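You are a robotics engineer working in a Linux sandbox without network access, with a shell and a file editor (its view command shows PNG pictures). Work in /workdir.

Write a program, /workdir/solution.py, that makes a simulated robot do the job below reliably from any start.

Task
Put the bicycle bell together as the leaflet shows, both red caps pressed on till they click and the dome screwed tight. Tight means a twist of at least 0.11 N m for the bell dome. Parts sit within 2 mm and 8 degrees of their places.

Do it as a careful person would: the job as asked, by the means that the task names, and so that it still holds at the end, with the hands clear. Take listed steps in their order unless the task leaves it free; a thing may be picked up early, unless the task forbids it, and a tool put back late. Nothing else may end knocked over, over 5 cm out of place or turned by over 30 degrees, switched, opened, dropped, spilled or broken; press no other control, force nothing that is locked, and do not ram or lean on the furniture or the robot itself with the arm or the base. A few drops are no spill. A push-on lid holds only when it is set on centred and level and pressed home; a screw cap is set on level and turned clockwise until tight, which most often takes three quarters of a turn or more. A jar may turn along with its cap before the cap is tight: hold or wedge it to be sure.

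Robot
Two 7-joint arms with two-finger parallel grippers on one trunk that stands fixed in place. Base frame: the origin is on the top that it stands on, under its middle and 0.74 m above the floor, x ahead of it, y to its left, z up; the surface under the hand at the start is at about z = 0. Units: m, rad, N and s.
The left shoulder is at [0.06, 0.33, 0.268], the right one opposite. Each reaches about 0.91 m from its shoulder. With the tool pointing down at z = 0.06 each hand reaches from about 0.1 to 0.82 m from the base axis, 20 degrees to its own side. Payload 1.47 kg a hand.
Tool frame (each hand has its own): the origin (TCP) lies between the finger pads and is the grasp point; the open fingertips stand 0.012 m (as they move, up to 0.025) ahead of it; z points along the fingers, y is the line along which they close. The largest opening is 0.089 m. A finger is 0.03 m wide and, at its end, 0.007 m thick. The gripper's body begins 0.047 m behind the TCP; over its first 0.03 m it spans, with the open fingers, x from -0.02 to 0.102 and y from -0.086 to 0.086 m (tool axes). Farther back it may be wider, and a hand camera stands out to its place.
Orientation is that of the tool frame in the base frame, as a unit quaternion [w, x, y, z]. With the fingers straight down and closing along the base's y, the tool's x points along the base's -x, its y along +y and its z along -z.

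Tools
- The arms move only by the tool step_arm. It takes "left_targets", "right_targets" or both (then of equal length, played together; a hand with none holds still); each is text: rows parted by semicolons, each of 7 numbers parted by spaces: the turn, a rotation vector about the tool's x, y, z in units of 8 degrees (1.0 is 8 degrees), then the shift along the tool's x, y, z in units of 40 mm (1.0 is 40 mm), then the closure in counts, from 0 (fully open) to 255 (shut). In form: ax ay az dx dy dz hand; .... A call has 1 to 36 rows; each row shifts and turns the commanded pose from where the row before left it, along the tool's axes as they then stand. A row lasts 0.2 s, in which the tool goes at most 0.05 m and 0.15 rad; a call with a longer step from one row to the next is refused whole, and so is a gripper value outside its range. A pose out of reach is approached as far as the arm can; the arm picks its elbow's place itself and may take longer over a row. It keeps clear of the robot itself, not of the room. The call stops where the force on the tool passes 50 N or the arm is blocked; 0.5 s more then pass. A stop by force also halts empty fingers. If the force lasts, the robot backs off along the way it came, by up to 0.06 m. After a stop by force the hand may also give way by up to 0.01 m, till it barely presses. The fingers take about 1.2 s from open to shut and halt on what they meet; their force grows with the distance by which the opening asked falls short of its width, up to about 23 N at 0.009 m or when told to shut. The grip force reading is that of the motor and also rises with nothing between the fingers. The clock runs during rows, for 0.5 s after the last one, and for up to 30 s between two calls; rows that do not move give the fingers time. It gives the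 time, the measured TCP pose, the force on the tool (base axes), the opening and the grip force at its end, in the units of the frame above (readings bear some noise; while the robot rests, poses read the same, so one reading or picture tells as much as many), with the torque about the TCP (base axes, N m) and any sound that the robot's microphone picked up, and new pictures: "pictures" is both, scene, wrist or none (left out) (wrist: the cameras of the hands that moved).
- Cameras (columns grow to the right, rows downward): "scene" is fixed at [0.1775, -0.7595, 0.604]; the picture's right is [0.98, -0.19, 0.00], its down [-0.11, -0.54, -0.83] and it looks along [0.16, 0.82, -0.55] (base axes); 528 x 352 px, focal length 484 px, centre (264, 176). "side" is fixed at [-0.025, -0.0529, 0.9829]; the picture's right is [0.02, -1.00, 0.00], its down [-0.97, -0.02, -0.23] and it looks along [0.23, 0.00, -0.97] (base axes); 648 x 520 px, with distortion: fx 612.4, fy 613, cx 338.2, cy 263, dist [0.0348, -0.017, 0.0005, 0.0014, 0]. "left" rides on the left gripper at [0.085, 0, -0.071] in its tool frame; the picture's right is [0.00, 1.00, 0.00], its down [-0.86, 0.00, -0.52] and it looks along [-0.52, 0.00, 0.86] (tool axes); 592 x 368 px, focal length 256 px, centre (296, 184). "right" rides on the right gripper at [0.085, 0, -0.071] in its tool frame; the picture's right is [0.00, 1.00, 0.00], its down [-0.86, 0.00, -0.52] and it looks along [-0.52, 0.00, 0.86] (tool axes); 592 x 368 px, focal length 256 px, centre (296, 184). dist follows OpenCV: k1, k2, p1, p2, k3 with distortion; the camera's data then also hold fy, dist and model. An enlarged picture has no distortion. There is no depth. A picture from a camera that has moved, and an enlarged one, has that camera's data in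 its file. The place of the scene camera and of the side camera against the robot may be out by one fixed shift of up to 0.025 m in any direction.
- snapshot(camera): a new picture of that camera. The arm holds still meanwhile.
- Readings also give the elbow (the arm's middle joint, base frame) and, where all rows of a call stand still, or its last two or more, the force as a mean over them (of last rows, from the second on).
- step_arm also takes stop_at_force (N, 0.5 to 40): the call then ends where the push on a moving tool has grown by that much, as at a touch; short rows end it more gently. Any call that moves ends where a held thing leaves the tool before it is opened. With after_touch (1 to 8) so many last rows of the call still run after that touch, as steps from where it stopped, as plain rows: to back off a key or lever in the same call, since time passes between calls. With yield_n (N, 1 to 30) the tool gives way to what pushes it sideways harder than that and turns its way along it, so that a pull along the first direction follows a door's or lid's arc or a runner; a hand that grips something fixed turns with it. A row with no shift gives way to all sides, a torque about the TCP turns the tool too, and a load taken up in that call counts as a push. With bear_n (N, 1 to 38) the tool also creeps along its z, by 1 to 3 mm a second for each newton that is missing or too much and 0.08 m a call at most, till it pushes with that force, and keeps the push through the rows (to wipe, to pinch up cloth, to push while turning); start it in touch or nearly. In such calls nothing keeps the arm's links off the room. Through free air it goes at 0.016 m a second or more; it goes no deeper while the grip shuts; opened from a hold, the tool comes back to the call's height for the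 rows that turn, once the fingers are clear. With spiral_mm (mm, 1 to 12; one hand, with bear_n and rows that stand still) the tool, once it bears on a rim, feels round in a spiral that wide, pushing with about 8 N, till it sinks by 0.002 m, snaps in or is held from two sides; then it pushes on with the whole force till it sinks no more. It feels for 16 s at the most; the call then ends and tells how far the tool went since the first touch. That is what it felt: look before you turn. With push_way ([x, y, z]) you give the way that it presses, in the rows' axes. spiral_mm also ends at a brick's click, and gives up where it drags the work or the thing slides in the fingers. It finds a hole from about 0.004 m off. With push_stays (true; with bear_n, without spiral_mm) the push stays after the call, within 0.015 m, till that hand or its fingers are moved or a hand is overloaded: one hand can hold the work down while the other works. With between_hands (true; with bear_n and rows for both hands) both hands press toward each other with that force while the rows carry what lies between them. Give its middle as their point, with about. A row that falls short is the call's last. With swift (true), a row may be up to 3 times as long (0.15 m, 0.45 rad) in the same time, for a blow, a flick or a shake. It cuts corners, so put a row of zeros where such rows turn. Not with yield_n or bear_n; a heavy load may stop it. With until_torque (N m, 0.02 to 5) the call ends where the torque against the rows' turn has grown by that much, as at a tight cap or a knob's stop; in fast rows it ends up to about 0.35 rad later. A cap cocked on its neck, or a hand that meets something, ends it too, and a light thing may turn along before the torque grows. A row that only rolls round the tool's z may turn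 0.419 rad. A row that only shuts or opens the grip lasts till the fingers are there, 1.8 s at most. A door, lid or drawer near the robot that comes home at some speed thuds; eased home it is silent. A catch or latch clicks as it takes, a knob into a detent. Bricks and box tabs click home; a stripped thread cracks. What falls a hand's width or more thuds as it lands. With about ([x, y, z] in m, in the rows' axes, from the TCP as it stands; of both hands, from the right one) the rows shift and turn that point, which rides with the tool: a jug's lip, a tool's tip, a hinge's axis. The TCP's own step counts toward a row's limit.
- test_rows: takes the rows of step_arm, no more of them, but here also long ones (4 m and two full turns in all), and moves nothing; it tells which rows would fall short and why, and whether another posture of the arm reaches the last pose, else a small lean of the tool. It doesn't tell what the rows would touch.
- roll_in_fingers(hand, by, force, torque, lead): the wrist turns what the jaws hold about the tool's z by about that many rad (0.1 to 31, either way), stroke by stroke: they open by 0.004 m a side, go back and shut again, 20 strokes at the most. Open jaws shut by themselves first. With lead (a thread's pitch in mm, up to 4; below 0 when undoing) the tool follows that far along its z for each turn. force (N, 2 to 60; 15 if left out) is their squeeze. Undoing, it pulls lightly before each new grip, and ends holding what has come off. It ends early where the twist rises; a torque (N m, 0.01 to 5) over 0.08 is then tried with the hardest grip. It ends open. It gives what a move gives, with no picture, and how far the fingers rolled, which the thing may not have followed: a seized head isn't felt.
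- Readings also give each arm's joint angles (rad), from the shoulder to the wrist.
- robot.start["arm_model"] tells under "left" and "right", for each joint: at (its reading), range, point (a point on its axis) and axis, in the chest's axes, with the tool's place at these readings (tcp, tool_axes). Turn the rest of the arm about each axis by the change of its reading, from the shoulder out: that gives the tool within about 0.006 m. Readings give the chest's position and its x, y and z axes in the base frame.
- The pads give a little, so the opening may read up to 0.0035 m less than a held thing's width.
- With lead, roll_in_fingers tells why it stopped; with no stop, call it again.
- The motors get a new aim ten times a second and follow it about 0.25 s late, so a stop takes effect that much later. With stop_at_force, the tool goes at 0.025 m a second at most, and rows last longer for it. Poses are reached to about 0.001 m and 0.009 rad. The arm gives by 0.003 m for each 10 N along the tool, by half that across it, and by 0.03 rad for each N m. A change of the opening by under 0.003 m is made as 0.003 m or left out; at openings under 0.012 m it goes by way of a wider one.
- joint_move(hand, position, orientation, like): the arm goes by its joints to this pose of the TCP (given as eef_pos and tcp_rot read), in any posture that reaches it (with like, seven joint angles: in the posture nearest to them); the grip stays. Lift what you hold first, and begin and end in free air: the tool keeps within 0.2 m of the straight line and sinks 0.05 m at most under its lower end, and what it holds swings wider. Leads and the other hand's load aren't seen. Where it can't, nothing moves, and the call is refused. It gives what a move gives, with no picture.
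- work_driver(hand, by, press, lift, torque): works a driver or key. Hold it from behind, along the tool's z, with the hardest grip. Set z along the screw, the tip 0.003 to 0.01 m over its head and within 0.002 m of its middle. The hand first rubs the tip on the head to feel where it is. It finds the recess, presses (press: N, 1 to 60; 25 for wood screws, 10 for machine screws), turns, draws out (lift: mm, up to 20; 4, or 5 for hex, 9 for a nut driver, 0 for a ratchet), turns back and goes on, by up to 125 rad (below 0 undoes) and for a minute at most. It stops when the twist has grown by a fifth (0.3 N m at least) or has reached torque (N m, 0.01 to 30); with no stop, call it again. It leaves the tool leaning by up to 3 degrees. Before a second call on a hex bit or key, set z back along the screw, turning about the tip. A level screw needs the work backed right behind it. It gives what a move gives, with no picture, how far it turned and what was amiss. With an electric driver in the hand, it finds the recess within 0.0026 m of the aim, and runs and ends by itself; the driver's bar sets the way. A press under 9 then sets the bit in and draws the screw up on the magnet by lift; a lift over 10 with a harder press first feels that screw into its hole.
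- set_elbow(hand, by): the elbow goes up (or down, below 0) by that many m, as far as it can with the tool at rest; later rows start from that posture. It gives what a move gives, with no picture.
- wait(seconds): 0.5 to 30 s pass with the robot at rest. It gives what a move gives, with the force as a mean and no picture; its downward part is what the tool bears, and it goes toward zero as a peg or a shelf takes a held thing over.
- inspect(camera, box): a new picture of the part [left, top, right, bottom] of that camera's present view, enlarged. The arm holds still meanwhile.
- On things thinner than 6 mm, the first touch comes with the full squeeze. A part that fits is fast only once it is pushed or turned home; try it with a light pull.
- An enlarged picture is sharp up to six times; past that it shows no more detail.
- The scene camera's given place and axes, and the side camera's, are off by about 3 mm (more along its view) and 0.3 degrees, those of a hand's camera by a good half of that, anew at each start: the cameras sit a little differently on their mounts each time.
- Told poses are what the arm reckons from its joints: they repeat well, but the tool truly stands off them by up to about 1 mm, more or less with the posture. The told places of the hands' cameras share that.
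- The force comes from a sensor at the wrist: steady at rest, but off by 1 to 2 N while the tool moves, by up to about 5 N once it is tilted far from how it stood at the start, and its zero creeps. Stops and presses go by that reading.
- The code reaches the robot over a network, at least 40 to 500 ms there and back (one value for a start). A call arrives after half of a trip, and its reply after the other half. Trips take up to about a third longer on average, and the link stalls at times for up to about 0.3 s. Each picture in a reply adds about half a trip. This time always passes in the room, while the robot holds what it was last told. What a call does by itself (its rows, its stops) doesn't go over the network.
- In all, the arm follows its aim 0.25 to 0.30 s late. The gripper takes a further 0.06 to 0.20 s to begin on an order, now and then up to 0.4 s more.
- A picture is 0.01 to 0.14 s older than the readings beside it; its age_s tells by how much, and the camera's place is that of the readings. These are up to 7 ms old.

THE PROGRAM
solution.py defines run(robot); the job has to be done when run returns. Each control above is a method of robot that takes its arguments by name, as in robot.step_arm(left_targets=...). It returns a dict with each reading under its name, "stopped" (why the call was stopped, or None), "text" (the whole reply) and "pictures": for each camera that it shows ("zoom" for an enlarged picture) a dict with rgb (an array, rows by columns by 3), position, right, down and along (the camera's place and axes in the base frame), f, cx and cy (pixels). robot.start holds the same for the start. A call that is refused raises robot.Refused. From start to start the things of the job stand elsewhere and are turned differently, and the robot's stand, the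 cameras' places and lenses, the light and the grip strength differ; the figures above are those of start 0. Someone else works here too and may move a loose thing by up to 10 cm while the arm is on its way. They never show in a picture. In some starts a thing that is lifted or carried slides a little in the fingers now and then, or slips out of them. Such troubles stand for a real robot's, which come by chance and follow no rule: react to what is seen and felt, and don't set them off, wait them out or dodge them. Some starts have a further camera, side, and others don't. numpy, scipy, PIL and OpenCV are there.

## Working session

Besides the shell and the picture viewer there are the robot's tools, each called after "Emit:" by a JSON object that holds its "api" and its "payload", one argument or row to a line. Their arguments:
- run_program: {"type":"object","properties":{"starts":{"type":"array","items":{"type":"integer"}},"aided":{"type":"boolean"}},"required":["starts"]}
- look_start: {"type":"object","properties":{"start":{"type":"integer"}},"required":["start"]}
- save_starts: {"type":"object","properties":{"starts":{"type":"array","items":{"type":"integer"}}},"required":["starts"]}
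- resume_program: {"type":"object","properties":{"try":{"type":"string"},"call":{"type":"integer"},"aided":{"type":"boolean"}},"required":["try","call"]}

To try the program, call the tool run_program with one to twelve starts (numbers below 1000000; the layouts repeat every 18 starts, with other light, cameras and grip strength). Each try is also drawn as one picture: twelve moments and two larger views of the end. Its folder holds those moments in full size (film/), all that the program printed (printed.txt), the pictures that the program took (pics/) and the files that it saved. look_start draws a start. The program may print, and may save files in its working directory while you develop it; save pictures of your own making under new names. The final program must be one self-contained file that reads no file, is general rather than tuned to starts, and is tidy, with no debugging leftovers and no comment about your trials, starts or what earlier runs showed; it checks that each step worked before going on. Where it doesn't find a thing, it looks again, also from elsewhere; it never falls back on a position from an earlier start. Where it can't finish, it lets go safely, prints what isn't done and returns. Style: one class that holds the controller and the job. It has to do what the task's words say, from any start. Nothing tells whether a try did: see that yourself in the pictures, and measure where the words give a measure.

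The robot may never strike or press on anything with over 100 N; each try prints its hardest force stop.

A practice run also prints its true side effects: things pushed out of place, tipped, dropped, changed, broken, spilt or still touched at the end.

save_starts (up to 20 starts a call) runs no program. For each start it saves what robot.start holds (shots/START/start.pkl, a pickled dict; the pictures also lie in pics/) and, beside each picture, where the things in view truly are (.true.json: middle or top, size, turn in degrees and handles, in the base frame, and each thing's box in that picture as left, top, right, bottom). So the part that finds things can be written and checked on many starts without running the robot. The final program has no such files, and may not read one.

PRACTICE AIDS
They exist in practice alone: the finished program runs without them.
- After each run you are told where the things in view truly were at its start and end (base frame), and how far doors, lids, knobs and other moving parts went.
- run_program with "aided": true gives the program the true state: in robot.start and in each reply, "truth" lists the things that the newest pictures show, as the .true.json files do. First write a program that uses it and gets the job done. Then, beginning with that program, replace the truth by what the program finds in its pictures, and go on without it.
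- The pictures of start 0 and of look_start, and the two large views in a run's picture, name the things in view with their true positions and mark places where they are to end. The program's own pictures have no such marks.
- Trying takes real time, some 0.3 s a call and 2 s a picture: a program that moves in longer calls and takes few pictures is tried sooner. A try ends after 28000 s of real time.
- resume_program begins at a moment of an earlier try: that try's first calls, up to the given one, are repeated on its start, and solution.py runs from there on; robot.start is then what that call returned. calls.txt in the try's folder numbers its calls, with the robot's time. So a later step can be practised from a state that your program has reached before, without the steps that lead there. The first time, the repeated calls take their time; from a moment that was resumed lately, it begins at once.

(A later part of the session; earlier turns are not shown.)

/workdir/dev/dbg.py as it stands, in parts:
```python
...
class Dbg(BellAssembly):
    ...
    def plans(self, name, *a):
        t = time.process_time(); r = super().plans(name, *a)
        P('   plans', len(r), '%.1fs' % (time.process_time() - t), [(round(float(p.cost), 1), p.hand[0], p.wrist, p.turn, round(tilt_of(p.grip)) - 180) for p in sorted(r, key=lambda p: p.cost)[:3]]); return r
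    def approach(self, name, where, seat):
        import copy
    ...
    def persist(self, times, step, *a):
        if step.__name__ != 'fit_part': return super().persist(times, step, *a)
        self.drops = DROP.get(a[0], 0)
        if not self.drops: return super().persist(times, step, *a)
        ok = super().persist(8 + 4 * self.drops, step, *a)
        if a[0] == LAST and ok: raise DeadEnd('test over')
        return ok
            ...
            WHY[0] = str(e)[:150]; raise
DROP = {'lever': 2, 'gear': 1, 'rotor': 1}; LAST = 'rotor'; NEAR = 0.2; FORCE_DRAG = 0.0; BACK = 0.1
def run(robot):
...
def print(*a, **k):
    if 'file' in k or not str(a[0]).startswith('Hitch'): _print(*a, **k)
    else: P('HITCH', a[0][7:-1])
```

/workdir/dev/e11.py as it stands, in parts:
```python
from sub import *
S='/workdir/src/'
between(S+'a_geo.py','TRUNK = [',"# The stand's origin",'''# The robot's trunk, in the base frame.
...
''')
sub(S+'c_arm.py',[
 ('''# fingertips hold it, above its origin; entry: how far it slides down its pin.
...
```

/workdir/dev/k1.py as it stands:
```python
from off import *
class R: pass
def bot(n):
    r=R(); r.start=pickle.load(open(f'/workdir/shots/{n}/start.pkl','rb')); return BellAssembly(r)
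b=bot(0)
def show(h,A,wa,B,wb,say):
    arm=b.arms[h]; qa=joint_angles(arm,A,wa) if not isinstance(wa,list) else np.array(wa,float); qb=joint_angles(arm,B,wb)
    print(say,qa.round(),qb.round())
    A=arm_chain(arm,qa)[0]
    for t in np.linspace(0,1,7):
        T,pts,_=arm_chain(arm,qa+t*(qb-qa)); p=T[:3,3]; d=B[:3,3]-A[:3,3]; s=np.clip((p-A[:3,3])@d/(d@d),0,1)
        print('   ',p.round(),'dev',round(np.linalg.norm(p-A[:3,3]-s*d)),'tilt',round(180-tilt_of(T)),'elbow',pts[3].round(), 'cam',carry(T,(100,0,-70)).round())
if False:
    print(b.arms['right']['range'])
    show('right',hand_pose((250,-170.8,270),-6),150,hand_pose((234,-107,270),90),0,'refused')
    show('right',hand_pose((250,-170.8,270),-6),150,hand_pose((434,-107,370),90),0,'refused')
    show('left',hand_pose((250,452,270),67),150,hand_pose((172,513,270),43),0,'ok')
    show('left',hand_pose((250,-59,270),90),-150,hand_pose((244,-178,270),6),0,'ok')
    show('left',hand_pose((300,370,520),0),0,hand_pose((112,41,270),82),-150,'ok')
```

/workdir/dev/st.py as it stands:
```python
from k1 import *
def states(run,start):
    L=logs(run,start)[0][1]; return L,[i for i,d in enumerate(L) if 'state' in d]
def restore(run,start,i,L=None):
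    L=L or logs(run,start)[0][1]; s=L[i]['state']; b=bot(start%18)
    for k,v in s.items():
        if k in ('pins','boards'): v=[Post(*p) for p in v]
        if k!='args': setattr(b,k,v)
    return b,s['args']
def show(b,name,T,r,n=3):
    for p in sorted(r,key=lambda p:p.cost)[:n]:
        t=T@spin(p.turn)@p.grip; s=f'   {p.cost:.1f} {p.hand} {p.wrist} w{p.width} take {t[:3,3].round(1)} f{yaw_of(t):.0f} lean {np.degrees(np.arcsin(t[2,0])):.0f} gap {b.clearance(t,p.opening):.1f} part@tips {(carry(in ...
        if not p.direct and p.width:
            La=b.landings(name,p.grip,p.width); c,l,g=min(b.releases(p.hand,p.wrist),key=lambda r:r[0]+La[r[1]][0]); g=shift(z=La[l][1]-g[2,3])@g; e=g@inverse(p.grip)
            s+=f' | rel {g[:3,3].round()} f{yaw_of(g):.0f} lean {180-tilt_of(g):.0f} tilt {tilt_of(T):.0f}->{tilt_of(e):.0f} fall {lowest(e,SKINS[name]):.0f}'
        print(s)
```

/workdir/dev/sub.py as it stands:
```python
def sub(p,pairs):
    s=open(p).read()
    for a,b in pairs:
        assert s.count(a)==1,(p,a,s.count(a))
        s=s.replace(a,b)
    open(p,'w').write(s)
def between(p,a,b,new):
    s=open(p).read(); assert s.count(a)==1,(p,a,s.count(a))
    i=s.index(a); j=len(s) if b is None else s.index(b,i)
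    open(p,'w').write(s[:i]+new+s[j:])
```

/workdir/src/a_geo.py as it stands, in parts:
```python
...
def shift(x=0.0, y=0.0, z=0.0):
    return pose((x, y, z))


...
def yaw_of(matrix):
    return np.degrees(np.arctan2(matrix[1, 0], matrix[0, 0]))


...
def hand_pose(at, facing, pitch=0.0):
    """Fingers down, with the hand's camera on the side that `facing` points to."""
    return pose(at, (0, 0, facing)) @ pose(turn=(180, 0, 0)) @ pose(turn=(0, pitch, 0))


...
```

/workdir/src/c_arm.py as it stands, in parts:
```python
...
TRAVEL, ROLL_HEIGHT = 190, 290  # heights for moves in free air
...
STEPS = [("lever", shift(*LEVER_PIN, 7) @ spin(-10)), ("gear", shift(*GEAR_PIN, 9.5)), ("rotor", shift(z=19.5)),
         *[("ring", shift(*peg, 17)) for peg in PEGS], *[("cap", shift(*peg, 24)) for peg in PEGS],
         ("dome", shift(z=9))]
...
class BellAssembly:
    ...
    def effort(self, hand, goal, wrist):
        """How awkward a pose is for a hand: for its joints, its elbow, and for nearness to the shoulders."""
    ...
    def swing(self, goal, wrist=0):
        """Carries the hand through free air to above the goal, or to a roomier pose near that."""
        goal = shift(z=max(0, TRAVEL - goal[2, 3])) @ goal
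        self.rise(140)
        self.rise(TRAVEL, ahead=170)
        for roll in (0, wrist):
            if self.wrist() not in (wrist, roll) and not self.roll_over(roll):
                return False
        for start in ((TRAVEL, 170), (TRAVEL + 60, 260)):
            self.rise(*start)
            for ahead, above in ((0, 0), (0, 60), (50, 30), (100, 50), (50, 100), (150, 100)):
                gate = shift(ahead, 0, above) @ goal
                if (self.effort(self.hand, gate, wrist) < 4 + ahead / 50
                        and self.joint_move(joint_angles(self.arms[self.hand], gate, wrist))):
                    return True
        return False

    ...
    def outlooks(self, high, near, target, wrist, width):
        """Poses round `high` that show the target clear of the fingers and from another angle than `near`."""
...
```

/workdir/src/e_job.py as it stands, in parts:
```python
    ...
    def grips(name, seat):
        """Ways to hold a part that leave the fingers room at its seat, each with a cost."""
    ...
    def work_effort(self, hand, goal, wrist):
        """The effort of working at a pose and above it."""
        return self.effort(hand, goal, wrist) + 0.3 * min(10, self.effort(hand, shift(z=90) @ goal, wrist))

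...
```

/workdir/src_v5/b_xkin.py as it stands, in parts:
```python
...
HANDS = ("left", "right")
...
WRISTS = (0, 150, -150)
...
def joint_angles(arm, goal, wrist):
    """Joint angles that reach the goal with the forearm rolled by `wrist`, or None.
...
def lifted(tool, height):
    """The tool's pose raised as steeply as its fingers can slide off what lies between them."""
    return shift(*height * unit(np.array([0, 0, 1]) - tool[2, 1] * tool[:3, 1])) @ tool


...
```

Emit:
{"api": "run_program", "payload": {
  "starts": [601,603,604,605,606,607,608]
}}

```text
start 601: the program ran to its end; ended at 868 s after 371 calls; force stops 0; side effects: none; picture: runs/036_start601/film.png
truly, at the start (base frame, m): thumb lever middle [0.291, 0.131, 0.027], turned -69.0 degrees; white gear middle [0.233, 0.111, 0.025], turned -69.0 degrees; yellow striker rotor middle [0.188, 0.094, 0.029], turned -69.0 degrees; brass striker ring middle [0.248, -0.193, 0.024], turned -93.0 degrees; brass striker ring middle [0.246, -0.245, 0.024], turned -93.0 degrees; red peg cap middle [0.202, -0.191, 0.024], turned -93.0 degrees; red peg cap middle [0.2, -0.243, 0.024], turned -93.0 degrees; bell dome middle [0.081, -0.164, 0.015], turned -27.0 degrees; bell leaflet middle [0.515, 0.009, 0.133], turned -101.0 degrees; gear board middle [0.244, 0.116, 0.014], turned -69.0 degrees; rusty sprocket middle [0.293, -0.372, 0.026], turned -90.0 degrees; black sprocket middle [0.217, -0.336, 0.026], turned -90.0 degrees; dome board middle [0.263, -0.22, 0.013], turned -93.0 degrees; red knurled ring middle [0.293, -0.452, 0.026], turned -90.0 degrees; gold sprocket middle [0.217, -0.412, 0.026], turned -90.0 degrees; sprocket board middle [0.255, -0.412, 0.014], turned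 -90.0 degrees
truly, at the end (base frame, m): thumb lever middle [0.212, -0.064, 0.079], turned -90.0 degrees; white gear middle [0.235, -0.074, 0.077], turned 90.0 degrees; yellow striker rotor middle [0.235, -0.06, 0.084], turned -91.0 degrees; brass striker ring middle [0.248, -0.193, 0.024], turned -93.0 degrees; brass striker ring middle [0.246, -0.245, 0.024], turned -93.0 degrees; red peg cap middle [0.202, -0.191, 0.024], turned -93.0 degrees; red peg cap middle [0.2, -0.243, 0.024], turned -93.0 degrees; bell dome middle [0.081, -0.164, 0.015], turned -27.0 degrees
Stopped: test over.
Not done: rotor, ring, ring, cap, cap, dome.

start 603: the program ran to its end; ended at 1399 s after 534 calls; force stops 0; side effects: none; picture: runs/036_start603/film.png
truly, at the start (base frame, m): thumb lever middle [0.267, 0.194, 0.027], turned -108.0 degrees; white gear middle [0.209, 0.214, 0.025], turned -108.0 degrees; yellow striker rotor middle [0.164, 0.229, 0.029], turned -108.0 degrees; brass striker ring middle [0.224, -0.082, 0.024], turned -86.0 degrees; brass striker ring middle [0.228, -0.133, 0.024], turned -86.0 degrees; red peg cap middle [0.179, -0.085, 0.024], turned -86.0 degrees; red peg cap middle [0.182, -0.137, 0.024], turned -86.0 degrees; bell dome middle [0.308, 0.013, 0.015], turned -158.0 degrees; bell leaflet middle [0.51, 0.048, 0.133], turned -79.0 degrees; dome board middle [0.242, -0.106, 0.013], turned -86.0 degrees; rusty sprocket middle [0.293, -0.272, 0.026], turned -90.0 degrees; black sprocket middle [0.217, -0.236, 0.026], turned -90.0 degrees; gear board middle [0.221, 0.211, 0.014], turned -108.0 degrees; gold sprocket middle [0.217, -0.312, 0.026], turned -90.0 degrees; sprocket board middle [0.255, -0.312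, 0.014], turned -90.0 degrees; red knurled ring middle [0.293, -0.352, 0.026], turned -90.0 degrees
truly, at the end (base frame, m): thumb lever middle [0.212, 0.036, 0.079], turned -90.0 degrees; white gear middle [0.235, 0.026, 0.077], turned -90.0 degrees; yellow striker rotor middle [0.235, 0.04, 0.084], turned -90.0 degrees; brass striker ring middle [0.224, -0.082, 0.024], turned -86.0 degrees; brass striker ring middle [0.228, -0.133, 0.024], turned -86.0 degrees; red peg cap middle [0.179, -0.085, 0.024], turned -86.0 degrees; red peg cap middle [0.182, -0.137, 0.024], turned -86.0 degrees; bell dome middle [0.308, 0.013, 0.015], turned -158.0 degrees
Stopped: test over.
Not done: rotor, ring, ring, cap, cap, dome.

start 604: the program ran to its end; ended at 1864 s after 672 calls; force stops 0; side effects: none; picture: runs/036_start604/film.png
truly, at the start (base frame, m): thumb lever middle [0.25, 0.61, 0.027], turned -78.0 degrees; white gear middle [0.189, 0.599, 0.025], turned -78.0 degrees; yellow striker rotor middle [0.142, 0.59, 0.029], turned -78.0 degrees; brass striker ring middle [0.28, 0.309, 0.024], turned -84.0 degrees; brass striker ring middle [0.286, 0.258, 0.024], turned -84.0 degrees; red peg cap middle [0.234, 0.305, 0.024], turned -84.0 degrees; red peg cap middle [0.24, 0.253, 0.024], turned -84.0 degrees; bell dome middle [0.358, 0.358, 0.021], turned -138.0 degrees; red knurled ring middle [0.293, 0.048, 0.026], turned -90.0 degrees; cassette leaflet middle [0.504, -0.12, 0.133], turned -90.0 degrees; rusty sprocket middle [0.293, 0.128, 0.026], turned -90.0 degrees; new silver sprocket middle [0.217, 0.012, 0.026], turned -90.0 degrees; gold sprocket middle [0.217, 0.088, 0.026], turned -90.0 degrees; sprocket board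 middle [0.255, 0.088, 0.014], turned -90.0 degrees; black sprocket middle [0.217, 0.164, 0.026], turned -90.0 degrees; dome board middle [0.299, 0.285, 0.013], turned -84.0 degrees
truly, at the end (base frame, m): thumb lever middle [0.306, 0.793, 0.007], turned 132.0 degrees; white gear middle [0.19, 0.6, 0.025], turned -57.0 degrees; yellow striker rotor middle [0.142, 0.59, 0.029], turned -78.0 degrees; brass striker ring middle [0.28, 0.309, 0.024], turned -84.0 degrees; brass striker ring middle [0.286, 0.258, 0.024], turned -84.0 degrees; red peg cap middle [0.234, 0.305, 0.024], turned -84.0 degrees; red peg cap middle [0.24, 0.253, 0.024], turned -84.0 degrees; bell dome middle [0.358, 0.358, 0.021], turned -138.0 degrees
Stopped: the lever could not be fitted.
Not done: lever, gear, rotor, ring, ring, cap, cap, dome.

start 605: the program ran to its end; ended at 1013 s after 398 calls; force stops 0; side effects: none; picture: runs/036_start605/film.png
truly, at the start (base frame, m): thumb lever middle [0.287, 0.141, 0.027], turned -74.0 degrees; white gear middle [0.227, 0.125, 0.025], turned -74.0 degrees; yellow striker rotor middle [0.181, 0.112, 0.029], turned -74.0 degrees; brass striker ring middle [0.159, -0.148, 0.024], turned -113.0 degrees; brass striker ring middle [0.139, -0.196, 0.024], turned -113.0 degrees; red peg cap middle [0.117, -0.13, 0.024], turned -113.0 degrees; red peg cap middle [0.097, -0.178, 0.024], turned -113.0 degrees; bell dome middle [0.32, -0.125, 0.015], turned -123.0 degrees; rusty sprocket middle [0.293, -0.372, 0.026], turned -90.0 degrees; bell leaflet middle [0.546, -0.053, 0.133], turned -83.0 degrees; black sprocket middle [0.217, -0.336, 0.026], turned -90.0 degrees; red knurled ring middle [0.293, -0.452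, 0.026], turned -90.0 degrees; sprocket board middle [0.255, -0.412, 0.014], turned -90.0 degrees; gold sprocket middle [0.217, -0.412, 0.026], turned -90.0 degrees; dome board middle [0.164, -0.178, 0.013], turned -113.0 degrees; gear board middle [0.239, 0.129, 0.014], turned -74.0 degrees
truly, at the end (base frame, m): thumb lever middle [0.212, -0.064, 0.08], turned -90.0 degrees; white gear middle [0.437, -0.046, 0.009], turned 150.0 degrees; yellow striker rotor middle [0.182, 0.112, 0.029], turned -74.0 degrees; brass striker ring middle [0.159, -0.148, 0.024], turned -113.0 degrees; brass striker ring middle [0.139, -0.196, 0.024], turned -113.0 degrees; red peg cap middle [0.117, -0.13, 0.024], turned -113.0 degrees; red peg cap middle [0.097, -0.178, 0.024], turned -113.0 degrees; bell dome middle [0.32, -0.125, 0.015], turned -123.0 degrees
Stopped: the gear is not to be seen where a hand can get at it.
Not done: gear, rotor, ring, ring, cap, cap, dome.

start 606: the program ran to its end; ended at 770 s after 301 calls; force stops 0; side effects: none; picture: runs/036_start606/film.png
truly, at the start (base frame, m): thumb lever middle [0.329, 0.104, 0.027], turned -89.0 degrees; white gear middle [0.267, 0.105, 0.025], turned -89.0 degrees; yellow striker rotor middle [0.219, 0.104, 0.029], turned -89.0 degrees; brass striker ring middle [0.151, -0.173, 0.024], turned -87.0 degrees; brass striker ring middle [0.154, -0.225, 0.024], turned -87.0 degrees; red peg cap middle [0.105, -0.175, 0.024], turned -87.0 degrees; red peg cap middle [0.108, -0.227, 0.024], turned -87.0 degrees; bell dome middle [0.32, -0.176, 0.015], turned -96.0 degrees; bell leaflet middle [0.542, -0.099, 0.133], turned -90.0 degrees; rusty sprocket middle [0.293, -0.372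, 0.026], turned -90.0 degrees; black sprocket middle [0.217, -0.336, 0.026], turned -90.0 degrees; red knurled ring middle [0.293, -0.452, 0.026], turned -90.0 degrees; gold sprocket middle [0.217, -0.412, 0.026], turned -90.0 degrees; sprocket board middle [0.255, -0.412, 0.014], turned -90.0 degrees; dome board middle [0.168, -0.198, 0.013], turned -87.0 degrees; new silver sprocket middle [0.217, -0.488, 0.026], turned -90.0 degrees
truly, at the end (base frame, m): thumb lever middle [0.212, -0.064, 0.079], turned -91.0 degrees; white gear middle [0.235, -0.074, 0.077], turned 161.0 degrees; yellow striker rotor middle [0.235, -0.06, 0.084], turned -84.0 degrees; brass striker ring middle [0.151, -0.173, 0.024], turned -87.0 degrees; brass striker ring middle [0.154, -0.225, 0.024], turned -87.0 degrees; red peg cap middle [0.105, -0.175, 0.024], turned -87.0 degrees; red peg cap middle [0.108, -0.227, 0.024], turned -87.0 degrees; bell dome middle [0.32, -0.176, 0.015], turned -96.0 degrees
Stopped: test over.
Not done: rotor, ring, ring, cap, cap, dome.

start 607: the program ran to its end; ended at 3021 s after 889 calls; force stops 0; side effects: none; picture: runs/036_start607/film.png
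truly, at the start (base frame, m): thumb lever middle [0.292, 0.657, 0.027], turned -71.0 degrees; white gear middle [0.233, 0.639, 0.025], turned -71.0 degrees; yellow striker rotor middle [0.188, 0.624, 0.029], turned -71.0 degrees; brass striker ring middle [0.27, 0.359, 0.024], turned -84.0 degrees; brass striker ring middle [0.275, 0.308, 0.024], turned -84.0 degrees; red peg cap middle [0.224, 0.354, 0.024], turned -84.0 degrees; red peg cap middle [0.23, 0.303, 0.024], turned -84.0 degrees; bell dome middle [0.13, 0.456, 0.015], turned -179.0 degrees; cassette leaflet middle [0.504, -0.07, 0.133], turned -90.0 degrees; red knurled ring middle [0.293, 0.098, 0.026], turned -90.0 degrees; gear board middle [0.245, 0.643, 0.014], turned -71.0 degrees; new silver sprocket middle [0.217, 0.062, 0.026], turned -90.0 degrees; rusty sprocket middle [0.293, 0.178, 0.026], turned -90.0 degrees; gold sprocket middle [0.217, 0.138, 0.026], turned -90.0 degrees; sprocket board middle [0.255, 0.138, 0.014], turned -90.0 degrees; black sprocket middle [0.217, 0.214, 0.026], turned -90.0 degrees
truly, at the end (base frame, m): thumb lever middle [-0.005, 0.371, 0.007], turned -33.0 degrees; white gear middle [0.234, 0.64, 0.025], turned -71.0 degrees; brass striker ring middle [0.27, 0.359, 0.024], turned -84.0 degrees; brass striker ring middle [0.275, 0.308, 0.024], turned -84.0 degrees; red peg cap middle [0.224, 0.354, 0.024], turned -84.0 degrees; red peg cap middle [0.23, 0.303, 0.024], turned -84.0 degrees; bell dome middle [0.13, 0.456, 0.015], turned -179.0 degrees
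Stopped: the lever is not to be seen where a hand can get at it.
Not done: lever, gear, rotor, ring, ring, cap, cap, dome.

start 608: the program ran to its end; ended at 1760 s after 583 calls; force stops 0; side effects: none; picture: runs/036_start608/film.png
truly, at the start (base frame, m): thumb lever middle [0.238, 0.603, 0.027], turned -121.0 degrees; white gear middle [0.186, 0.636, 0.025], turned -121.0 degrees; yellow striker rotor middle [0.145, 0.66, 0.029], turned -121.0 degrees; brass striker ring middle [0.267, 0.331, 0.024], turned -75.0 degrees; brass striker ring middle [0.281, 0.281, 0.024], turned -75.0 degrees; red peg cap middle [0.223, 0.319, 0.024], turned -75.0 degrees; red peg cap middle [0.236, 0.269, 0.024], turned -75.0 degrees; bell dome middle [0.144, 0.46, 0.015], turned 98.0 degrees; red knurled ring middle [0.293, 0.048, 0.026], turned -90.0 degrees; cassette leaflet middle [0.504, -0.12, 0.133], turned -90.0 degrees; rusty sprocket middle [0.293, 0.128, 0.026], turned -90.0 degrees; gold sprocket middle [0.217, 0.088, 0.026], turned -90.0 degrees; new silver sprocket middle [0.217, 0.012, 0.026], turned -90.0 degrees; sprocket board middle [0.255, 0.088, 0.014], turned -90.0 degrees; gear board middle [0.196, 0.63, 0.014], turned -121.0 degrees; black sprocket middle [0.217, 0.164, 0.026], turned -90.0 degrees
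truly, at the end (base frame, m): thumb lever middle [0.033, 0.697, 0.007], turned -66.0 degrees; white gear middle [0.181, 0.636, 0.026], turned -135.0 degrees; yellow striker rotor middle [0.141, 0.663, 0.029], turned -126.0 degrees; brass striker ring middle [0.267, 0.331, 0.024], turned -75.0 degrees; brass striker ring middle [0.281, 0.281, 0.024], turned -75.0 degrees; red peg cap middle [0.223, 0.319, 0.024], turned -75.0 degrees; red peg cap middle [0.236, 0.269, 0.024], turned -75.0 degrees; bell dome middle [0.144, 0.459, 0.015], turned 98.0 degrees
Stopped: the lever could not be fitted.
Not done: lever, gear, rotor, ring, ring, cap, cap, dome.
```

```bash
cd /workdir; python3 dev/rec.py 36 604 605 607 608 | cut -c1-700
```

```text
start604 
  DROP lever @234,611,130 ?x4 <v33 111,657,12 t89 l0> ? <v41 326,512,8 t2 l0> 
  DROP lever @226,392,190 ? <v54 150,184,8 t1 l0> H:has_slipped_out_of_fin <v60 131,193,5 t92 l0> rel(65/28/2) ?x4 <v73 304,789,7 t1 l0> rel(20/4/0) <v78 302,777,8 t2 l0> rel(0/13/0) <v83 309,789,8 t2 l0> ? <v89 358,759,8 t1 l0> rel(0/13/0) <v94 309,793,8 t2 l0> rel(0/2/0) <v99 301,784,8 t1 l0> rel(0/16/0) <v104 306,790,8 t3 l0> rel(0/12/1) <v109 299,779,8 t3 l0> rel(20/8/1) <v114 296,783,8 t3 l0> rel(0/2/0) <v119 303,785,8 t3 l0> rel(20/23/1) <v124 290,780,8 t2 l0> rel(0/17/0) 
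start605 
  DROP lever @198,-58,162 ?x9 <v41 64,61,5 t90 l-0> rel(40/80/2) <v46 356,-39,5 t90 l-0> rel(40/51/2) <v51 321,318,8 t3 l-0> 
  DROP lever @299,309,111 <v59 267,212,7 t2 l-0> OKl 
  DROP gear @235,130,132 ?x39 
start607 
  DROP lever @198,489,150 ?x10 <v51 181,439,8 t1 l1> rel(20/24/0) <v56 302,860,9 t3 l1> 
  DROP lever @222,462,189 ?x11 <v82 -4,373,8 t1 l1> H:no_hand_can_get_at ...x4 
start608 
  DROP lever @228,616,82 ?x4 <v32 267,490,22 t71 l0> H:is_no_longer_where_it_ ?x4 <v44 211,597,16 t1 l9> H:has_slipped_out_of_fin <v49 218,596,16 t1 l9> <v54 181,480,5 t90 l0> <v60 137,585,8 t2 l0> rel(0/1/1) <v65 314,808,8 t2 l0> rel(0/2/0) <v70 302,763,8 t2 l0> rel(0/13/1) <v75 300,760,8 t2 l0> rel(0/17/0) <v80 309,767,8 t2 l0> rel(40/12/0) <v85 334,698,8 t2 l0> H:is_not_in_fingers <v90 325,646,8 t2 l0> 
  DROP lever @339,652,112 <v96 388,631,7 t0 l0> rel(0/15/1) <v101 315,800,8 t3 l0> H:has_slipped_out_of_fin <v106 236,668,7 t2 l0> ?x6 <v124 123,653,20 t50 l0> H:is_no_longer_where_it_ 
```

```bash
cd /workdir; grep "plans\|relays\|EXAMINE\|RELEASE\|HITCH\|refused\|no reach" runs/036_start604/trace.txt | grep -v "none$" | awk '/v73-74/{f=1} f' | head -22 | sed -E 's/ +/ /g' | cut -c1-150; echo; grep "plans\|EXAMINE\|HITCH\|refused\|no reach" runs/036_start608/trace.txt | grep -v "none$" | awk '/v49-50/{f=1} f' | head -16 | sed -E 's/ +/ /g' | cut -c1-150
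```

```text
 EXAMINE lever [306. 792. 20.] v73-74 [303.51 788.99 7.49] yaw -82 tilt 1 low 0.1
 plans 3 0.2s [(12.9, 'l', 150, 0, 0), (14.3, 'l', 150, 0, 0), (17.2, 'l', -150, 0, 0)]
 relays 1369 32.1s [(23.1, 'l', 0, 16, 'lean', 15), (23.4, 'l', 0, 16, 'lean', 0)]
 plans 3 0.1s [(12.2, 'l', 150, 0, 0), (14.2, 'l', 150, 0, 0), (17.1, 'l', -150, 0, 0)]
 plans 3 0.2s [(14.0, 'l', 150, 0, 0), (14.2, 'l', 150, 0, 0), (17.0, 'l', -150, 0, 0)]
 plans 3 0.2s [(13.7, 'l', 150, 0, 0), (15.9, 'l', 150, 0, 0), (19.0, 'l', -150, 0, 0)]
 plans 0 0.2s []
 plans 3 0.1s [(12.0, 'l', 150, 0, 0), (14.4, 'l', 150, 0, 0), (19.1, 'l', -150, 0, 0)]
 plans 3 0.1s [(14.1, 'l', 150, 0, 0), (14.8, 'l', 150, 0, 0), (16.7, 'l', -150, 0, 0)]
 plans 3 0.2s [(12.0, 'l', 150, 0, 0), (18.5, 'l', 150, 0, 0), (20.0, 'l', -150, 0, 0)]
 plans 3 0.2s [(12.2, 'l', 150, 0, 0), (14.2, 'l', 150, 0, 0), (16.7, 'l', -150, 0, 0)]
 plans 0 0.2s []
 plans 0 0.2s []
 plans 0 0.2s []
 plans 0 0.2s []
 plans 3 0.2s [(12.1, 'l', 150, 0, 0), (14.1, 'l', 150, 0, 0), (16.9, 'l', -150, 0, 0)]
 plans 3 0.2s [(14.0, 'l', 150, 0, 0), (15.8, 'l', 150, 0, 0), (18.9, 'l', -150, 0, 0)]
 plans 3 0.1s [(13.5, 'l', 150, 0, 0), (15.6, 'l', 150, 0, 0), (19.0, 'l', -150, 0, 0)]
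 plans 3 0.1s [(13.8, 'l', 150, 0, 0), (15.1, 'l', 150, 0, 0), (16.7, 'l', -150, 0, 0)]
 plans 3 0.2s [(14.9, 'l', 150, 0, 0), (17.6, 'l', 150, 0, 0), (18.3, 'l', -150, 0, 0)]
 plans 3 0.2s [(11.9, 'l', 150, 0, 0), (14.2, 'l', 150, 0, 0), (18.0, 'l', -150, 0, 0)]
 plans 3 0.2s [(12.6, 'l', 150, 0, 0), (15.1, 'l', 150, 0, 0), (21.0, 'l', -150, 0, 0)]

 EXAMINE lever [218. 602. 20.] v49-50 [218.32 595.57 16.08] yaw -79 tilt 1 low 8.9
 plans 0 0.2s []
 plans 2 0.1s [(14.0, 'l', 150, 0, 0), (17.0, 'l', -150, 0, 0)]
 plans 3 0.1s [(12.3, 'l', 150, 0, 0), (14.4, 'l', 150, 0, 0), (17.0, 'l', -150, 0, 0)]
 plans 3 0.2s [(12.4, 'l', 150, 0, 0), (14.3, 'l', 150, 0, 0), (17.2, 'l', -150, 0, 0)]
 plans 3 0.2s [(12.1, 'l', 150, 0, 0), (14.5, 'l', 150, 0, 0), (17.1, 'l', -150, 0, 0)]
 plans 3 0.1s [(12.1, 'l', 150, 0, 0), (14.5, 'l', 150, 0, 0), (17.4, 'l', -150, 0, 0)]
 plans 3 0.2s [(11.9, 'l', 150, 0, 0), (15.2, 'l', 150, 0, 0), (17.3, 'l', -150, 0, 0)]
 plans 0 0.2s []
 plans 0 0.2s []
 plans 0 0.2s []
 plans 0 0.2s []
 plans 0 0.2s []
 plans 3 0.1s [(13.9, 'l', 150, 0, 0), (15.4, 'l', 150, 0, 0), (16.8, 'l', -150, 0, 0)]
 plans 3 0.1s [(11.9, 'l', 150, 0, 0), (14.0, 'l', 150, 0, 0), (16.7, 'l', -150, 0, 0)]
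 plans 3 0.2s [(13.1, 'l', 150, 0, 0), (14.1, 'l', 150, 0, 0), (17.1, 'l', -150, 0, 0)]
```

```bash
cd /workdir; grep "EXAMINE\|RELEASE\|HITCH\|refused\|no reach\|DROPPED" runs/036_start604/trace.txt | grep -v "none$" | awk '/v73-74/{exit} {print}' | sed -E 's/ +/ /g; s/it found no way there; nothing moved/noway/' | cut -c1-105 | awk '{k=$1 $NF; if(k==p){n++} else {if(n>1)print "   x" n; print; n=1}; p=k}' | head -24; cat > dev/s9.py <<'E'
from st import *
L,ids=states(36,604); i=min(ids,key=lambda j:abs(j-74)); b,(name,T,seat)=restore(36,604,i,L); print(dict(b.setbacks))
for nm,seat in [STEPS[k] for k in (0,1,2,3,4,7)]:
    r=[]
    for aw,g in b.grips(nm,seat):
        G=b.known['stand'][0]@seat@g
        r+=[(round(float(b.work_effort(h,G,w)+aw),1),h[0],w,round(yaw_of(G)),*([joint_angles(b.arms[h],G,w).round().astype(int).tolist()] if nm=='lever' and joint_angles(b.arms[h],G,w) is not None else [])) for h in HANDS for w in WRISTS]
    print(nm,sorted(r)[:4 if nm=='lever' else 2])
print(b.arms['left']['range'].round().tolist())
E
cd dev; python3 s9.py
```

```text
DROPPED lever [234. 611. 130.]
HITCH test drop
 EXAMINE lever [126. 654. 20.] v33-34 [110.53 657.13 12.25] yaw -134 tilt 89 low 0.1
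   x2
DROPPED lever [226. 392. 190.]
HITCH test drop
 EXAMINE lever [158. 203. 20.] v54-55 [150.18 184.02 7.5 ] yaw -79 tilt 1 low 0.1
HITCH the lever has slipped out of the fingers
 EXAMINE lever [138. 192. 20.] v60-61 [131.42 192.85 4.93] yaw -43 tilt 92 low 0.1
RELEASE lever [307. 798. 13.] lean 65 tilt 28 fall 2
{('left', 1, 18, True): 4.5, ('left', 10, 9, False): 3.0}
lever [(1.1, 'l', 150, 80, [27, -28, -49, 158, 150, -45, -97]), (3.2, 'l', 150, -100, [27, -28, -49, 158, 150, -45, 83]), (5.9, 'l', -150, -100, [-104, -28, 49, 158, -150, -45, 0]), (inf, 'l', -150, 80)]
gear [(0.8, 'l', -150, -72), (0.9, 'l', 150, 108)]
rotor [(0.7, 'l', -150, -90), (1.0, 'l', 0, 90)]
ring [(0.3, 'l', 0, 90), (0.7, 'l', -150, -90)]
ring [(0.7, 'l', -150, -90), (1.0, 'l', 150, 90)]
dome [(0.9, 'l', 0, 15), (1.2, 'l', -150, 15)]
[[-175.0, 175.0], [-116.0, 118.0], [-175.0, 175.0], [-3.0, 181.0], [-175.0, 175.0], [-95.0, 178.0], [-175.0, 175.0]]
```

```bash
cd /workdir; awk '/v73-74/{f=1} f' runs/036_start604/trace.txt | grep -v "   plans\|   relays" | head -7 | sed -E 's/ +/ /g' | cut -c1-130; cat > dev/s10.py <<'E'
from st import *
L,ids=states(36,604); i=min(ids,key=lambda j:abs(j-74)); b,(name,T,seat)=restore(36,604,i,L); b.hand='left'
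for x,y in ((303,789),(340,650),(350,500),(150,600),(250,750),(200,720),(150,180),(330,100)):
    s=f'{x},{y}:'
    for w in (150,-150):
        best=min(((b.work_effort('left',hand_pose((x,y,30),f),w),f) for f in range(0,360,30)))
        G=hand_pose((x,y,30),best[1]); q=joint_angles(b.arms['left'],G,w)
        o=b.outlooks(lifted(G,115),lifted(G,36),np.array([x,y,5.]),w,13)
        s+=f'  w{w} {best[0]:.1f} f{best[1]} {None if q is None else q.round().astype(int).tolist()} outl {[round(float(b.effort("left",shift(z=45)@k,w)),1) for k in o[:1]]}'
    print(s)
E
cd dev; python3 s10.py
```

```text
 EXAMINE lever [306. 792. 20.] v73-74 [303.51 788.99 7.49] yaw -82 tilt 1 low 0.1
== pick lever
685 swing l [330. 250. 290.] 180 err [ 0.3 1. -0. ] F [ 0. -0.3 0.1] Tz 0.00 w 0.0 [104 -32 -60 119 152 -80 53] 
692 swing l [330. 250. 290.] -0 err [ 0. 0.2 -0.5] F [-0.2 0.4 0.2] Tz 0.01 w 0.0 [ 16 -39 1 141 0 79 16] 
699 swing l [330. 250. 290.] -180 err [-0.1 -0. 0.1] F [ 0. -1.2 0.2] Tz 0.00 w 0.0 [ -72 -33 61 119 -151 -80 -22] 
705 swing l [330. 250. 290.] -0 err [-0.2 0.6 0.2] F [-0.1 0.6 -0.2] Tz 0.00 w 0.0 [ 16 -40 1 141 0 79 16] 
708 swing l [234. 743.9 190. ] 84 err [-0.6 -0.1 -0.6] F [-0.9 0.7 0.2] Tz 0.04 w 0.0 [-88 -11 22 139 -1 37 19] 
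303,789:  w150 10.8 f210 [102, -57, -149, 72, 150, -60, -13] outl [7.7]  w-150 10.8 f270 [133, -57, 149, 72, -150, -60, 9] outl [8.2]
340,650:  w150 10.1 f210 [108, -39, -146, 104, 150, -46, 7] outl [7.0]  w-150 11.1 f240 [155, -39, 146, 104, -150, -46, -15] outl [7.4]
350,500:  w150 8.7 f180 [117, -27, -139, 127, 150, -37, 0] outl [1.0]  w-150 inf f0 None outl [0.9]
150,600:  w150 7.2 f210 [67, -20, -130, 138, 150, -32, -8] outl [0.5]  w-150 8.5 f300 [150, -20, 130, 138, -150, -32, 15] outl [0.8]
250,750:  w150 10.4 f210 [94, -45, -147, 93, 150, -51, -12] outl [6.6]  w-150 10.4 f270 [135, -45, 147, 93, -150, -51, 0] outl [7.6]
200,720:  w150 10.0 f210 [85, -38, -145, 107, 150, -45, -14] outl [5.4]  w-150 10.0 f270 [134, -38, 145, 107, -150, -45, -7] outl [6.8]
150,180:  w150 1.2 f60 [146, -13, -75, 161, 150, -26, -21] outl [0.6]  w-150 4.5 f180 [-28, -13, 75, 161, -150, -26, 19] outl [0.5]
330,100:  w150 12.6 f120 [-170, -29, -141, 122, 150, -38, 10] outl [2.4]  w-150 9.1 f180 [-109, -29, 141, 122, -150, -38, 11] outl [1.4]
```

```bash
cd /workdir; ctx(){ f=runs/$1/trace.txt; n=$(grep -n "HITCH.*\(slipped\|not in the fing\)" $f | sed -n "$2p" | cut -d: -f1); echo "-- $1"; head -$n $f | grep -v "^   \(fit\|sight\|plans\|relays\)" | tail -$3 | sed -E 's/ +/ /g; s/\[ /[/g; s/Tz \S+ //; s/\[-?[0-9]+ -?[0-9]+ -?[0-9]+ -?[0-9]+ [^]]*\]//; s/stopped in row [0-9]+ \(\w+ hand\)//' | cut -c1-110; }; ctx 036_start608 2 8; ctx 036_start608 3 6; ctx 036_start604 1 6; ctx 035_start603 1 6
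```

```text
-- 036_start608
1197 move l [349.5 704.5 67.2] 115 err [0.3 0.5 -0.3] F [0.1 -0.4 -0.9] w 12.7 
 cross_sight lever v[87, 88] at [334.99 700.77 6.35] yaw -156.0 tilt 0.7 q 0.84 d [-1.92 -2.41 -1.36 0.69 -2.2
1198 move l [353.1 709.4 50.3] 114 err [-0.2 -0.3 -0.4] F [-0.1 -0.6 -0.5] w 12.7 
1200 move l [353.1 709.4 30.3] 114 err [-0.2 0.2 -0.1] F [0. -0.3 -0.8] w 12.7 
1201 move l [351.6 708.7 30.4] 114 err [0. -0.1 -0.3] F [0. -0.3 -0.6] w 0.0 
1203 move l [351.6 708.7 30.4] 114 err [-0. 0. -0.2] F [0.1 -0.5 -0.6] w 0.0 
1205 move l [351.6 708.8 50.3] 114 err [0.2 -0.1 -0.7] F [0.3 -0.3 -0.4] w 0.0 
HITCH the lever is not in the fingers
-- 036_start608
1502 move l [314.6 787. 22.8] 97 err [-0.4 0. -2.6] F [-0.6 -0.8 -1.6] w 24.8  FAIL : touch
1503 move l [314.6 787. 25.1] 97 err [-0.2 0.1 -0.5] F [0. -0.5 -0.9] w 24.8 
1504 move l [314.6 786.9 25.1] 97 err [0.2 0.2 -0.5] F [-0. -1.1 -3.1] w 16.5 
1506 move l [314.6 786.9 25.1] 97 err [0.2 0.2 -0.5] F [0.3 -0.9 -3.3] w 16.5 
1508 move l [314.5 787. 45.8] 97 err [0.3 0.7 -0.4] F [-0.1 -0.7 -0.6] w 16.5 
HITCH the lever has slipped out of the fingers
-- 036_start604
425 move l [145. 203.9 50.3] 11 err [0.2 0.2 -0.4] F [-0.1 -0. 0.1] w 12.8 
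426 move l [145. 203.9 30.3] 11 err [0.2 -0.1 -0.1] F [-0. 0.2 0.2] w 12.8 
428 move l [145.3 202.3 30.3] 11 err [0.4 0.1 -0. ] F [0.1 0. -0.1] w 4.4 
429 move l [145.3 202.3 30.3] 11 err [0.4 0.1 -0. ] F [-0. 0.2 0.2] w 4.4 
431 move l [145.4 202.3 50.3] 11 err [-0.5 0.8 -0.3] F [0.2 0. 0.3] w 4.4 
HITCH the lever has slipped out of the fingers
-- 035_start603
734 move l [32.8 131.4 24.5] 12 err [1.2 0.2 -3.7] F [0.1 0.5 -1.1] w 24.8  FAIL : touch
734 move l [32.8 131.4 27.9] 12 err [0.3 0.4 -0.3] F [-0.2 0.6 -0.7] w 24.8 
736 move l [32.8 131.4 27.9] 12 err [0.3 0.4 -0.5] F [-0.2 0.8 -0.9] w 16.5 
738 move l [32.8 131.4 27.9] 12 err [0.3 0.4 -0.5] F [-0.1 0.9 -0.8] w 16.5 
740 move l [32.8 131.4 47.5] 12 err [-0.1 0.1 -0.1] F [-0.4 0.6 -0.3] w 16.5 
HITCH the lever has slipped out of the fingers
```

```bash
cd /workdir/dev; python3 - <<'E'
from sub import *
S='/workdir/src/'
sub(S+'c_arm.py',[('''        for start in ((TRAVEL, 170), (TRAVEL + 60, 260)):
''','''        for *start, limit in ((TRAVEL, 170, 4), (TRAVEL + 60, 260, 4), (TRAVEL + 60, 260, 9)):
'''),("wrist) < 4 + ahead / 50","wrist) < limit + ahead / 50")])
sub('dbg.py',[("DROP = {'lever': 2, 'gear': 1, 'rotor': 1}; LAST = 'rotor'","DROP = {'lever': 1, 'ring': 1, 'cap': 1, 'dome': 1}; LAST = ''"),("BACK = 0.1","BACK = 0.0"),
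("        t = time.process_time(); r = super().plans(name, *a)\n","        t = time.process_time(); r = super().plans(name, *a)\n        if self.held: return r\n"),
("        self.drops = DROP.get(a[0], 0)\n","        self.drops = DROP.get(a[0], 0) * (not any(n == a[0] for n, _ in self.fitted))\n")])
E
awk 'length>120' ../src/*.py; ./mk2.sh dev/dbg.py; python3 -c "import ast;ast.parse(open('/workdir/solution.py').read())"
```

```text
(no output)
```

Emit:
{"api": "run_program", "payload": {
  "starts": [604,608,625,610,611,612]
}}

```text
start 604: the program ran to its end; ended at 1414 s after 1072 calls; force stops 0; side effects: none; picture: runs/037_start604/film.png
truly, at the start (base frame, m): thumb lever middle [0.25, 0.61, 0.027], turned -78.0 degrees; white gear middle [0.189, 0.599, 0.025], turned -78.0 degrees; yellow striker rotor middle [0.142, 0.59, 0.029], turned -78.0 degrees; brass striker ring middle [0.28, 0.309, 0.024], turned -84.0 degrees; brass striker ring middle [0.286, 0.258, 0.024], turned -84.0 degrees; red peg cap middle [0.234, 0.305, 0.024], turned -84.0 degrees; red peg cap middle [0.24, 0.253, 0.024], turned -84.0 degrees; bell dome middle [0.358, 0.358, 0.021], turned -138.0 degrees; red knurled ring middle [0.293, 0.048, 0.026], turned -90.0 degrees; cassette leaflet middle [0.504, -0.12, 0.133], turned -90.0 degrees; rusty sprocket middle [0.293, 0.128, 0.026], turned -90.0 degrees; new silver sprocket middle [0.217, 0.012, 0.026], turned -90.0 degrees; gold sprocket middle [0.217, 0.088, 0.026], turned -90.0 degrees; sprocket board middle [0.255, 0.088, 0.014], turned -90.0 degrees; black sprocket middle [0.217, 0.164, 0.026], turned -90.0 degrees; dome board middle [0.299, 0.285, 0.013], turned -84.0 degrees
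truly, at the end (base frame, m): thumb lever middle [0.212, 0.436, 0.079], turned -91.0 degrees; white gear middle [0.235, 0.426, 0.077], turned -72.0 degrees; yellow striker rotor middle [0.235, 0.44, 0.084], turned -93.0 degrees; brass striker ring middle [0.236, 0.456, 0.087], turned 19.0 degrees; brass striker ring middle [0.234, 0.426, 0.087], turned -160.0 degrees; red peg cap middle [0.236, 0.456, 0.093], turned 33.0 degrees; red peg cap middle [0.234, 0.425, 0.093], turned 34.0 degrees; bell dome middle [0.235, 0.44, 0.094], turned 131.0 degrees
The bell is put together.

start 608: the program ran to its end; ended at 2941 s after 1289 calls; force stops 6, the hardest at 64 N; side effects: none; picture: runs/037_start608/film.png
truly, at the start (base frame, m): thumb lever middle [0.238, 0.603, 0.027], turned -121.0 degrees; white gear middle [0.186, 0.636, 0.025], turned -121.0 degrees; yellow striker rotor middle [0.145, 0.66, 0.029], turned -121.0 degrees; brass striker ring middle [0.267, 0.331, 0.024], turned -75.0 degrees; brass striker ring middle [0.281, 0.281, 0.024], turned -75.0 degrees; red peg cap middle [0.223, 0.319, 0.024], turned -75.0 degrees; red peg cap middle [0.236, 0.269, 0.024], turned -75.0 degrees; bell dome middle [0.144, 0.46, 0.015], turned 98.0 degrees; red knurled ring middle [0.293, 0.048, 0.026], turned -90.0 degrees; cassette leaflet middle [0.504, -0.12, 0.133], turned -90.0 degrees; rusty sprocket middle [0.293, 0.128, 0.026], turned -90.0 degrees; gold sprocket middle [0.217, 0.088, 0.026], turned -90.0 degrees; new silver sprocket middle [0.217, 0.012, 0.026], turned -90.0 degrees; sprocket board middle [0.255, 0.088, 0.014], turned -90.0 degrees; gear board middle [0.196, 0.63, 0.014], turned -121.0 degrees; black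 sprocket middle [0.217, 0.164, 0.026], turned -90.0 degrees
truly, at the end (base frame, m): thumb lever middle [0.212, 0.436, 0.079], turned -89.0 degrees; white gear middle [0.235, 0.426, 0.077], turned 29.0 degrees; yellow striker rotor middle [0.235, 0.44, 0.084], turned -92.0 degrees; brass striker ring middle [0.236, 0.454, 0.087], turned 1.0 degrees; brass striker ring middle [0.234, 0.425, 0.087], turned -3.0 degrees; red peg cap middle [0.235, 0.455, 0.093], turned 109.0 degrees; red peg cap middle [0.234, 0.424, 0.093], turned 103.0 degrees; bell dome middle [0.235, 0.44, 0.094], turned 11.0 degrees
The bell is put together.

start 625: the program ran to its end; ended at 1031 s after 594 calls; force stops 0; side effects: none; picture: runs/037_start625/film.png
truly, at the start (base frame, m): thumb lever middle [0.292, 0.657, 0.027], turned -71.0 degrees; white gear middle [0.233, 0.639, 0.025], turned -71.0 degrees; yellow striker rotor middle [0.188, 0.624, 0.029], turned -71.0 degrees; brass striker ring middle [0.27, 0.359, 0.024], turned -84.0 degrees; brass striker ring middle [0.275, 0.308, 0.024], turned -84.0 degrees; red peg cap middle [0.224, 0.354, 0.024], turned -84.0 degrees; red peg cap middle [0.23, 0.303, 0.024], turned -84.0 degrees; bell dome middle [0.13, 0.456, 0.015], turned -179.0 degrees; cassette leaflet middle [0.504, -0.07, 0.133], turned -90.0 degrees; red knurled ring middle [0.293, 0.098, 0.026], turned -90.0 degrees; rusty sprocket middle [0.293, 0.178, 0.026], turned -90.0 degrees; sprocket board middle [0.255, 0.138, 0.014], turned -90.0 degrees; gear board middle [0.245, 0.643, 0.014], turned -71.0 degrees; black sprocket middle [0.217, 0.214, 0.026], turned -90.0 degrees; red scrap tray middle [0.24, -0.245, 0.013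], turned -90.0 degrees
truly, at the end (base frame, m): thumb lever middle [0.212, 0.486, 0.079], turned -90.0 degrees; white gear middle [0.235, 0.476, 0.077], turned 180.0 degrees; yellow striker rotor middle [0.235, 0.49, 0.084], turned -92.0 degrees; brass striker ring middle [0.235, 0.506, 0.087], turned -48.0 degrees; brass striker ring middle [0.234, 0.476, 0.087], turned -156.0 degrees; red peg cap middle [0.235, 0.506, 0.093], turned -65.0 degrees; red peg cap middle [0.234, 0.475, 0.093], turned -108.0 degrees; bell dome middle [0.235, 0.49, 0.094], turned -60.0 degrees
The bell is put together.

start 610: the program ran to its end; ended at 1678 s after 784 calls; force stops 1, the hardest at 73 N; side effects: pressed on wallx+ with the arm or base; picture: runs/037_start610/film.png
truly, at the start (base frame, m): thumb lever middle [0.327, 0.109, 0.027], turned -95.0 degrees; white gear middle [0.266, 0.116, 0.025], turned -95.0 degrees; yellow striker rotor middle [0.218, 0.12, 0.029], turned -95.0 degrees; brass striker ring middle [0.176, -0.172, 0.024], turned -104.0 degrees; brass striker ring middle [0.163, -0.222, 0.024], turned -104.0 degrees; red peg cap middle [0.131, -0.16, 0.024], turned -104.0 degrees; red peg cap middle [0.119, -0.211, 0.024], turned -104.0 degrees; bell dome middle [0.329, 0.002, 0.015], turned -153.0 degrees; rusty sprocket middle [0.293, -0.372, 0.026], turned -90.0 degrees; bell leaflet middle [0.53, -0.029, 0.133], turned -93.0 degrees; black sprocket middle [0.217, -0.336, 0.026], turned -90.0 degrees; red knurled ring middle [0.293, -0.452, 0.026], turned -90.0 degrees; sprocket board middle [0.255, -0.412, 0.014], turned -90.0 degrees; gold sprocket middle [0.217, -0.412, 0.026], turned -90.0 degrees; gear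 board middle [0.278, 0.115, 0.014], turned -95.0 degrees; dome board middle [0.185, -0.201, 0.013], turned -104.0 degrees
truly, at the end (base frame, m): thumb lever middle [0.212, -0.064, 0.079], turned -91.0 degrees; white gear middle [0.235, -0.074, 0.077], turned -143.0 degrees; yellow striker rotor middle [0.235, -0.06, 0.084], turned -92.0 degrees; brass striker ring middle [0.235, -0.044, 0.087], turned -165.0 degrees; brass striker ring middle [0.235, -0.074, 0.087], turned -55.0 degrees; red peg cap middle [0.235, -0.044, 0.093], turned -171.0 degrees; red peg cap middle [0.235, -0.075, 0.093], turned -82.0 degrees; bell dome middle [0.235, -0.06, 0.094], turned 143.0 degrees
The bell is put together.

start 611: the program ran to its end; ended at 1456 s after 679 calls; force stops 1, the hardest at 103 N; side effects: none; picture: runs/037_start611/film.png
truly, at the start (base frame, m): thumb lever middle [0.331, 0.186, 0.027], turned -97.0 degrees; white gear middle [0.27, 0.196, 0.025], turned -97.0 degrees; yellow striker rotor middle [0.222, 0.202, 0.029], turned -97.0 degrees; brass striker ring middle [0.271, -0.088, 0.024], turned -96.0 degrees; brass striker ring middle [0.266, -0.14, 0.024], turned -96.0 degrees; red peg cap middle [0.225, -0.083, 0.024], turned -96.0 degrees; red peg cap middle [0.22, -0.135, 0.024], turned -96.0 degrees; bell dome middle [0.103, 0.024, 0.015], turned 59.0 degrees; bell leaflet middle [0.522, -0.025, 0.133], turned -88.0 degrees; dome board middle [0.284, -0.116, 0.013], turned -96.0 degrees; rusty sprocket middle [0.293, -0.272, 0.026], turned -90.0 degrees; black sprocket middle [0.217, -0.236, 0.026], turned -90.0 degrees; gear board middle [0.282, 0.194, 0.014], turned -97.0 degrees; red knurled ring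 middle [0.293, -0.352, 0.026], turned -90.0 degrees; gold sprocket middle [0.217, -0.312, 0.026], turned -90.0 degrees; sprocket board middle [0.255, -0.312, 0.014], turned -90.0 degrees
truly, at the end (base frame, m): thumb lever middle [0.212, 0.036, 0.079], turned -89.0 degrees; white gear middle [0.235, 0.026, 0.077], turned -146.0 degrees; yellow striker rotor middle [0.235, 0.04, 0.084], turned -90.0 degrees; brass striker ring middle [0.235, 0.055, 0.087], turned 92.0 degrees; brass striker ring middle [0.235, 0.024, 0.087], turned -125.0 degrees; red peg cap middle [0.171, 0.042, 0.004], turned -30.0 degrees; red peg cap middle [0.221, -0.136, 0.024], turned -96.0 degrees; bell dome middle [0.103, 0.024, 0.015], turned 59.0 degrees
Stopped: the cap could not be fitted.
Not done: cap, cap, dome.

start 612: the program ran to its end; ended at 1671 s after 810 calls; force stops 0; side effects: none; picture: runs/037_start612/film.png
truly, at the start (base frame, m): thumb lever middle [0.3, 0.122, 0.027], turned -97.0 degrees; white gear middle [0.239, 0.132, 0.025], turned -97.0 degrees; yellow striker rotor middle [0.192, 0.138, 0.029], turned -97.0 degrees; brass striker ring middle [0.2, -0.179, 0.024], turned -95.0 degrees; brass striker ring middle [0.195, -0.231, 0.024], turned -95.0 degrees; red peg cap middle [0.154, -0.175, 0.024], turned -95.0 degrees; red peg cap middle [0.149, -0.227, 0.024], turned -95.0 degrees; bell dome middle [0.102, -0.016, 0.015], turned 172.0 degrees; bell leaflet middle [0.499, -0.132, 0.133], turned -88.0 degrees; rusty sprocket middle [0.293, -0.372, 0.026], turned -90.0 degrees; black sprocket middle [0.217, -0.336, 0.026], turned -90.0 degrees; red knurled ring middle [0.293, -0.452, 0.026], turned -90.0 degrees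; gold sprocket middle [0.217, -0.412, 0.026], turned -90.0 degrees; gear board middle [0.251, 0.13, 0.014], turned -97.0 degrees; sprocket board middle [0.255, -0.412, 0.014], turned -90.0 degrees; dome board middle [0.214, -0.207, 0.013], turned -95.0 degrees
truly, at the end (base frame, m): thumb lever middle [0.212, -0.064, 0.079], turned -91.0 degrees; white gear middle [0.235, -0.074, 0.077], turned 180.0 degrees; yellow striker rotor middle [0.235, -0.06, 0.084], turned -90.0 degrees; brass striker ring middle [0.081, 0.021, 0.002], turned -58.0 degrees; brass striker ring middle [0.195, -0.231, 0.024], turned -95.0 degrees; red peg cap middle [0.154, -0.175, 0.024], turned -95.0 degrees; red peg cap middle [0.149, -0.227, 0.024], turned -95.0 degrees; bell dome middle [0.102, -0.016, 0.015], turned 172.0 degrees
Stopped: the ring is not to be seen where a hand can get at it.
Not done: ring, ring, cap, cap, dome.
```

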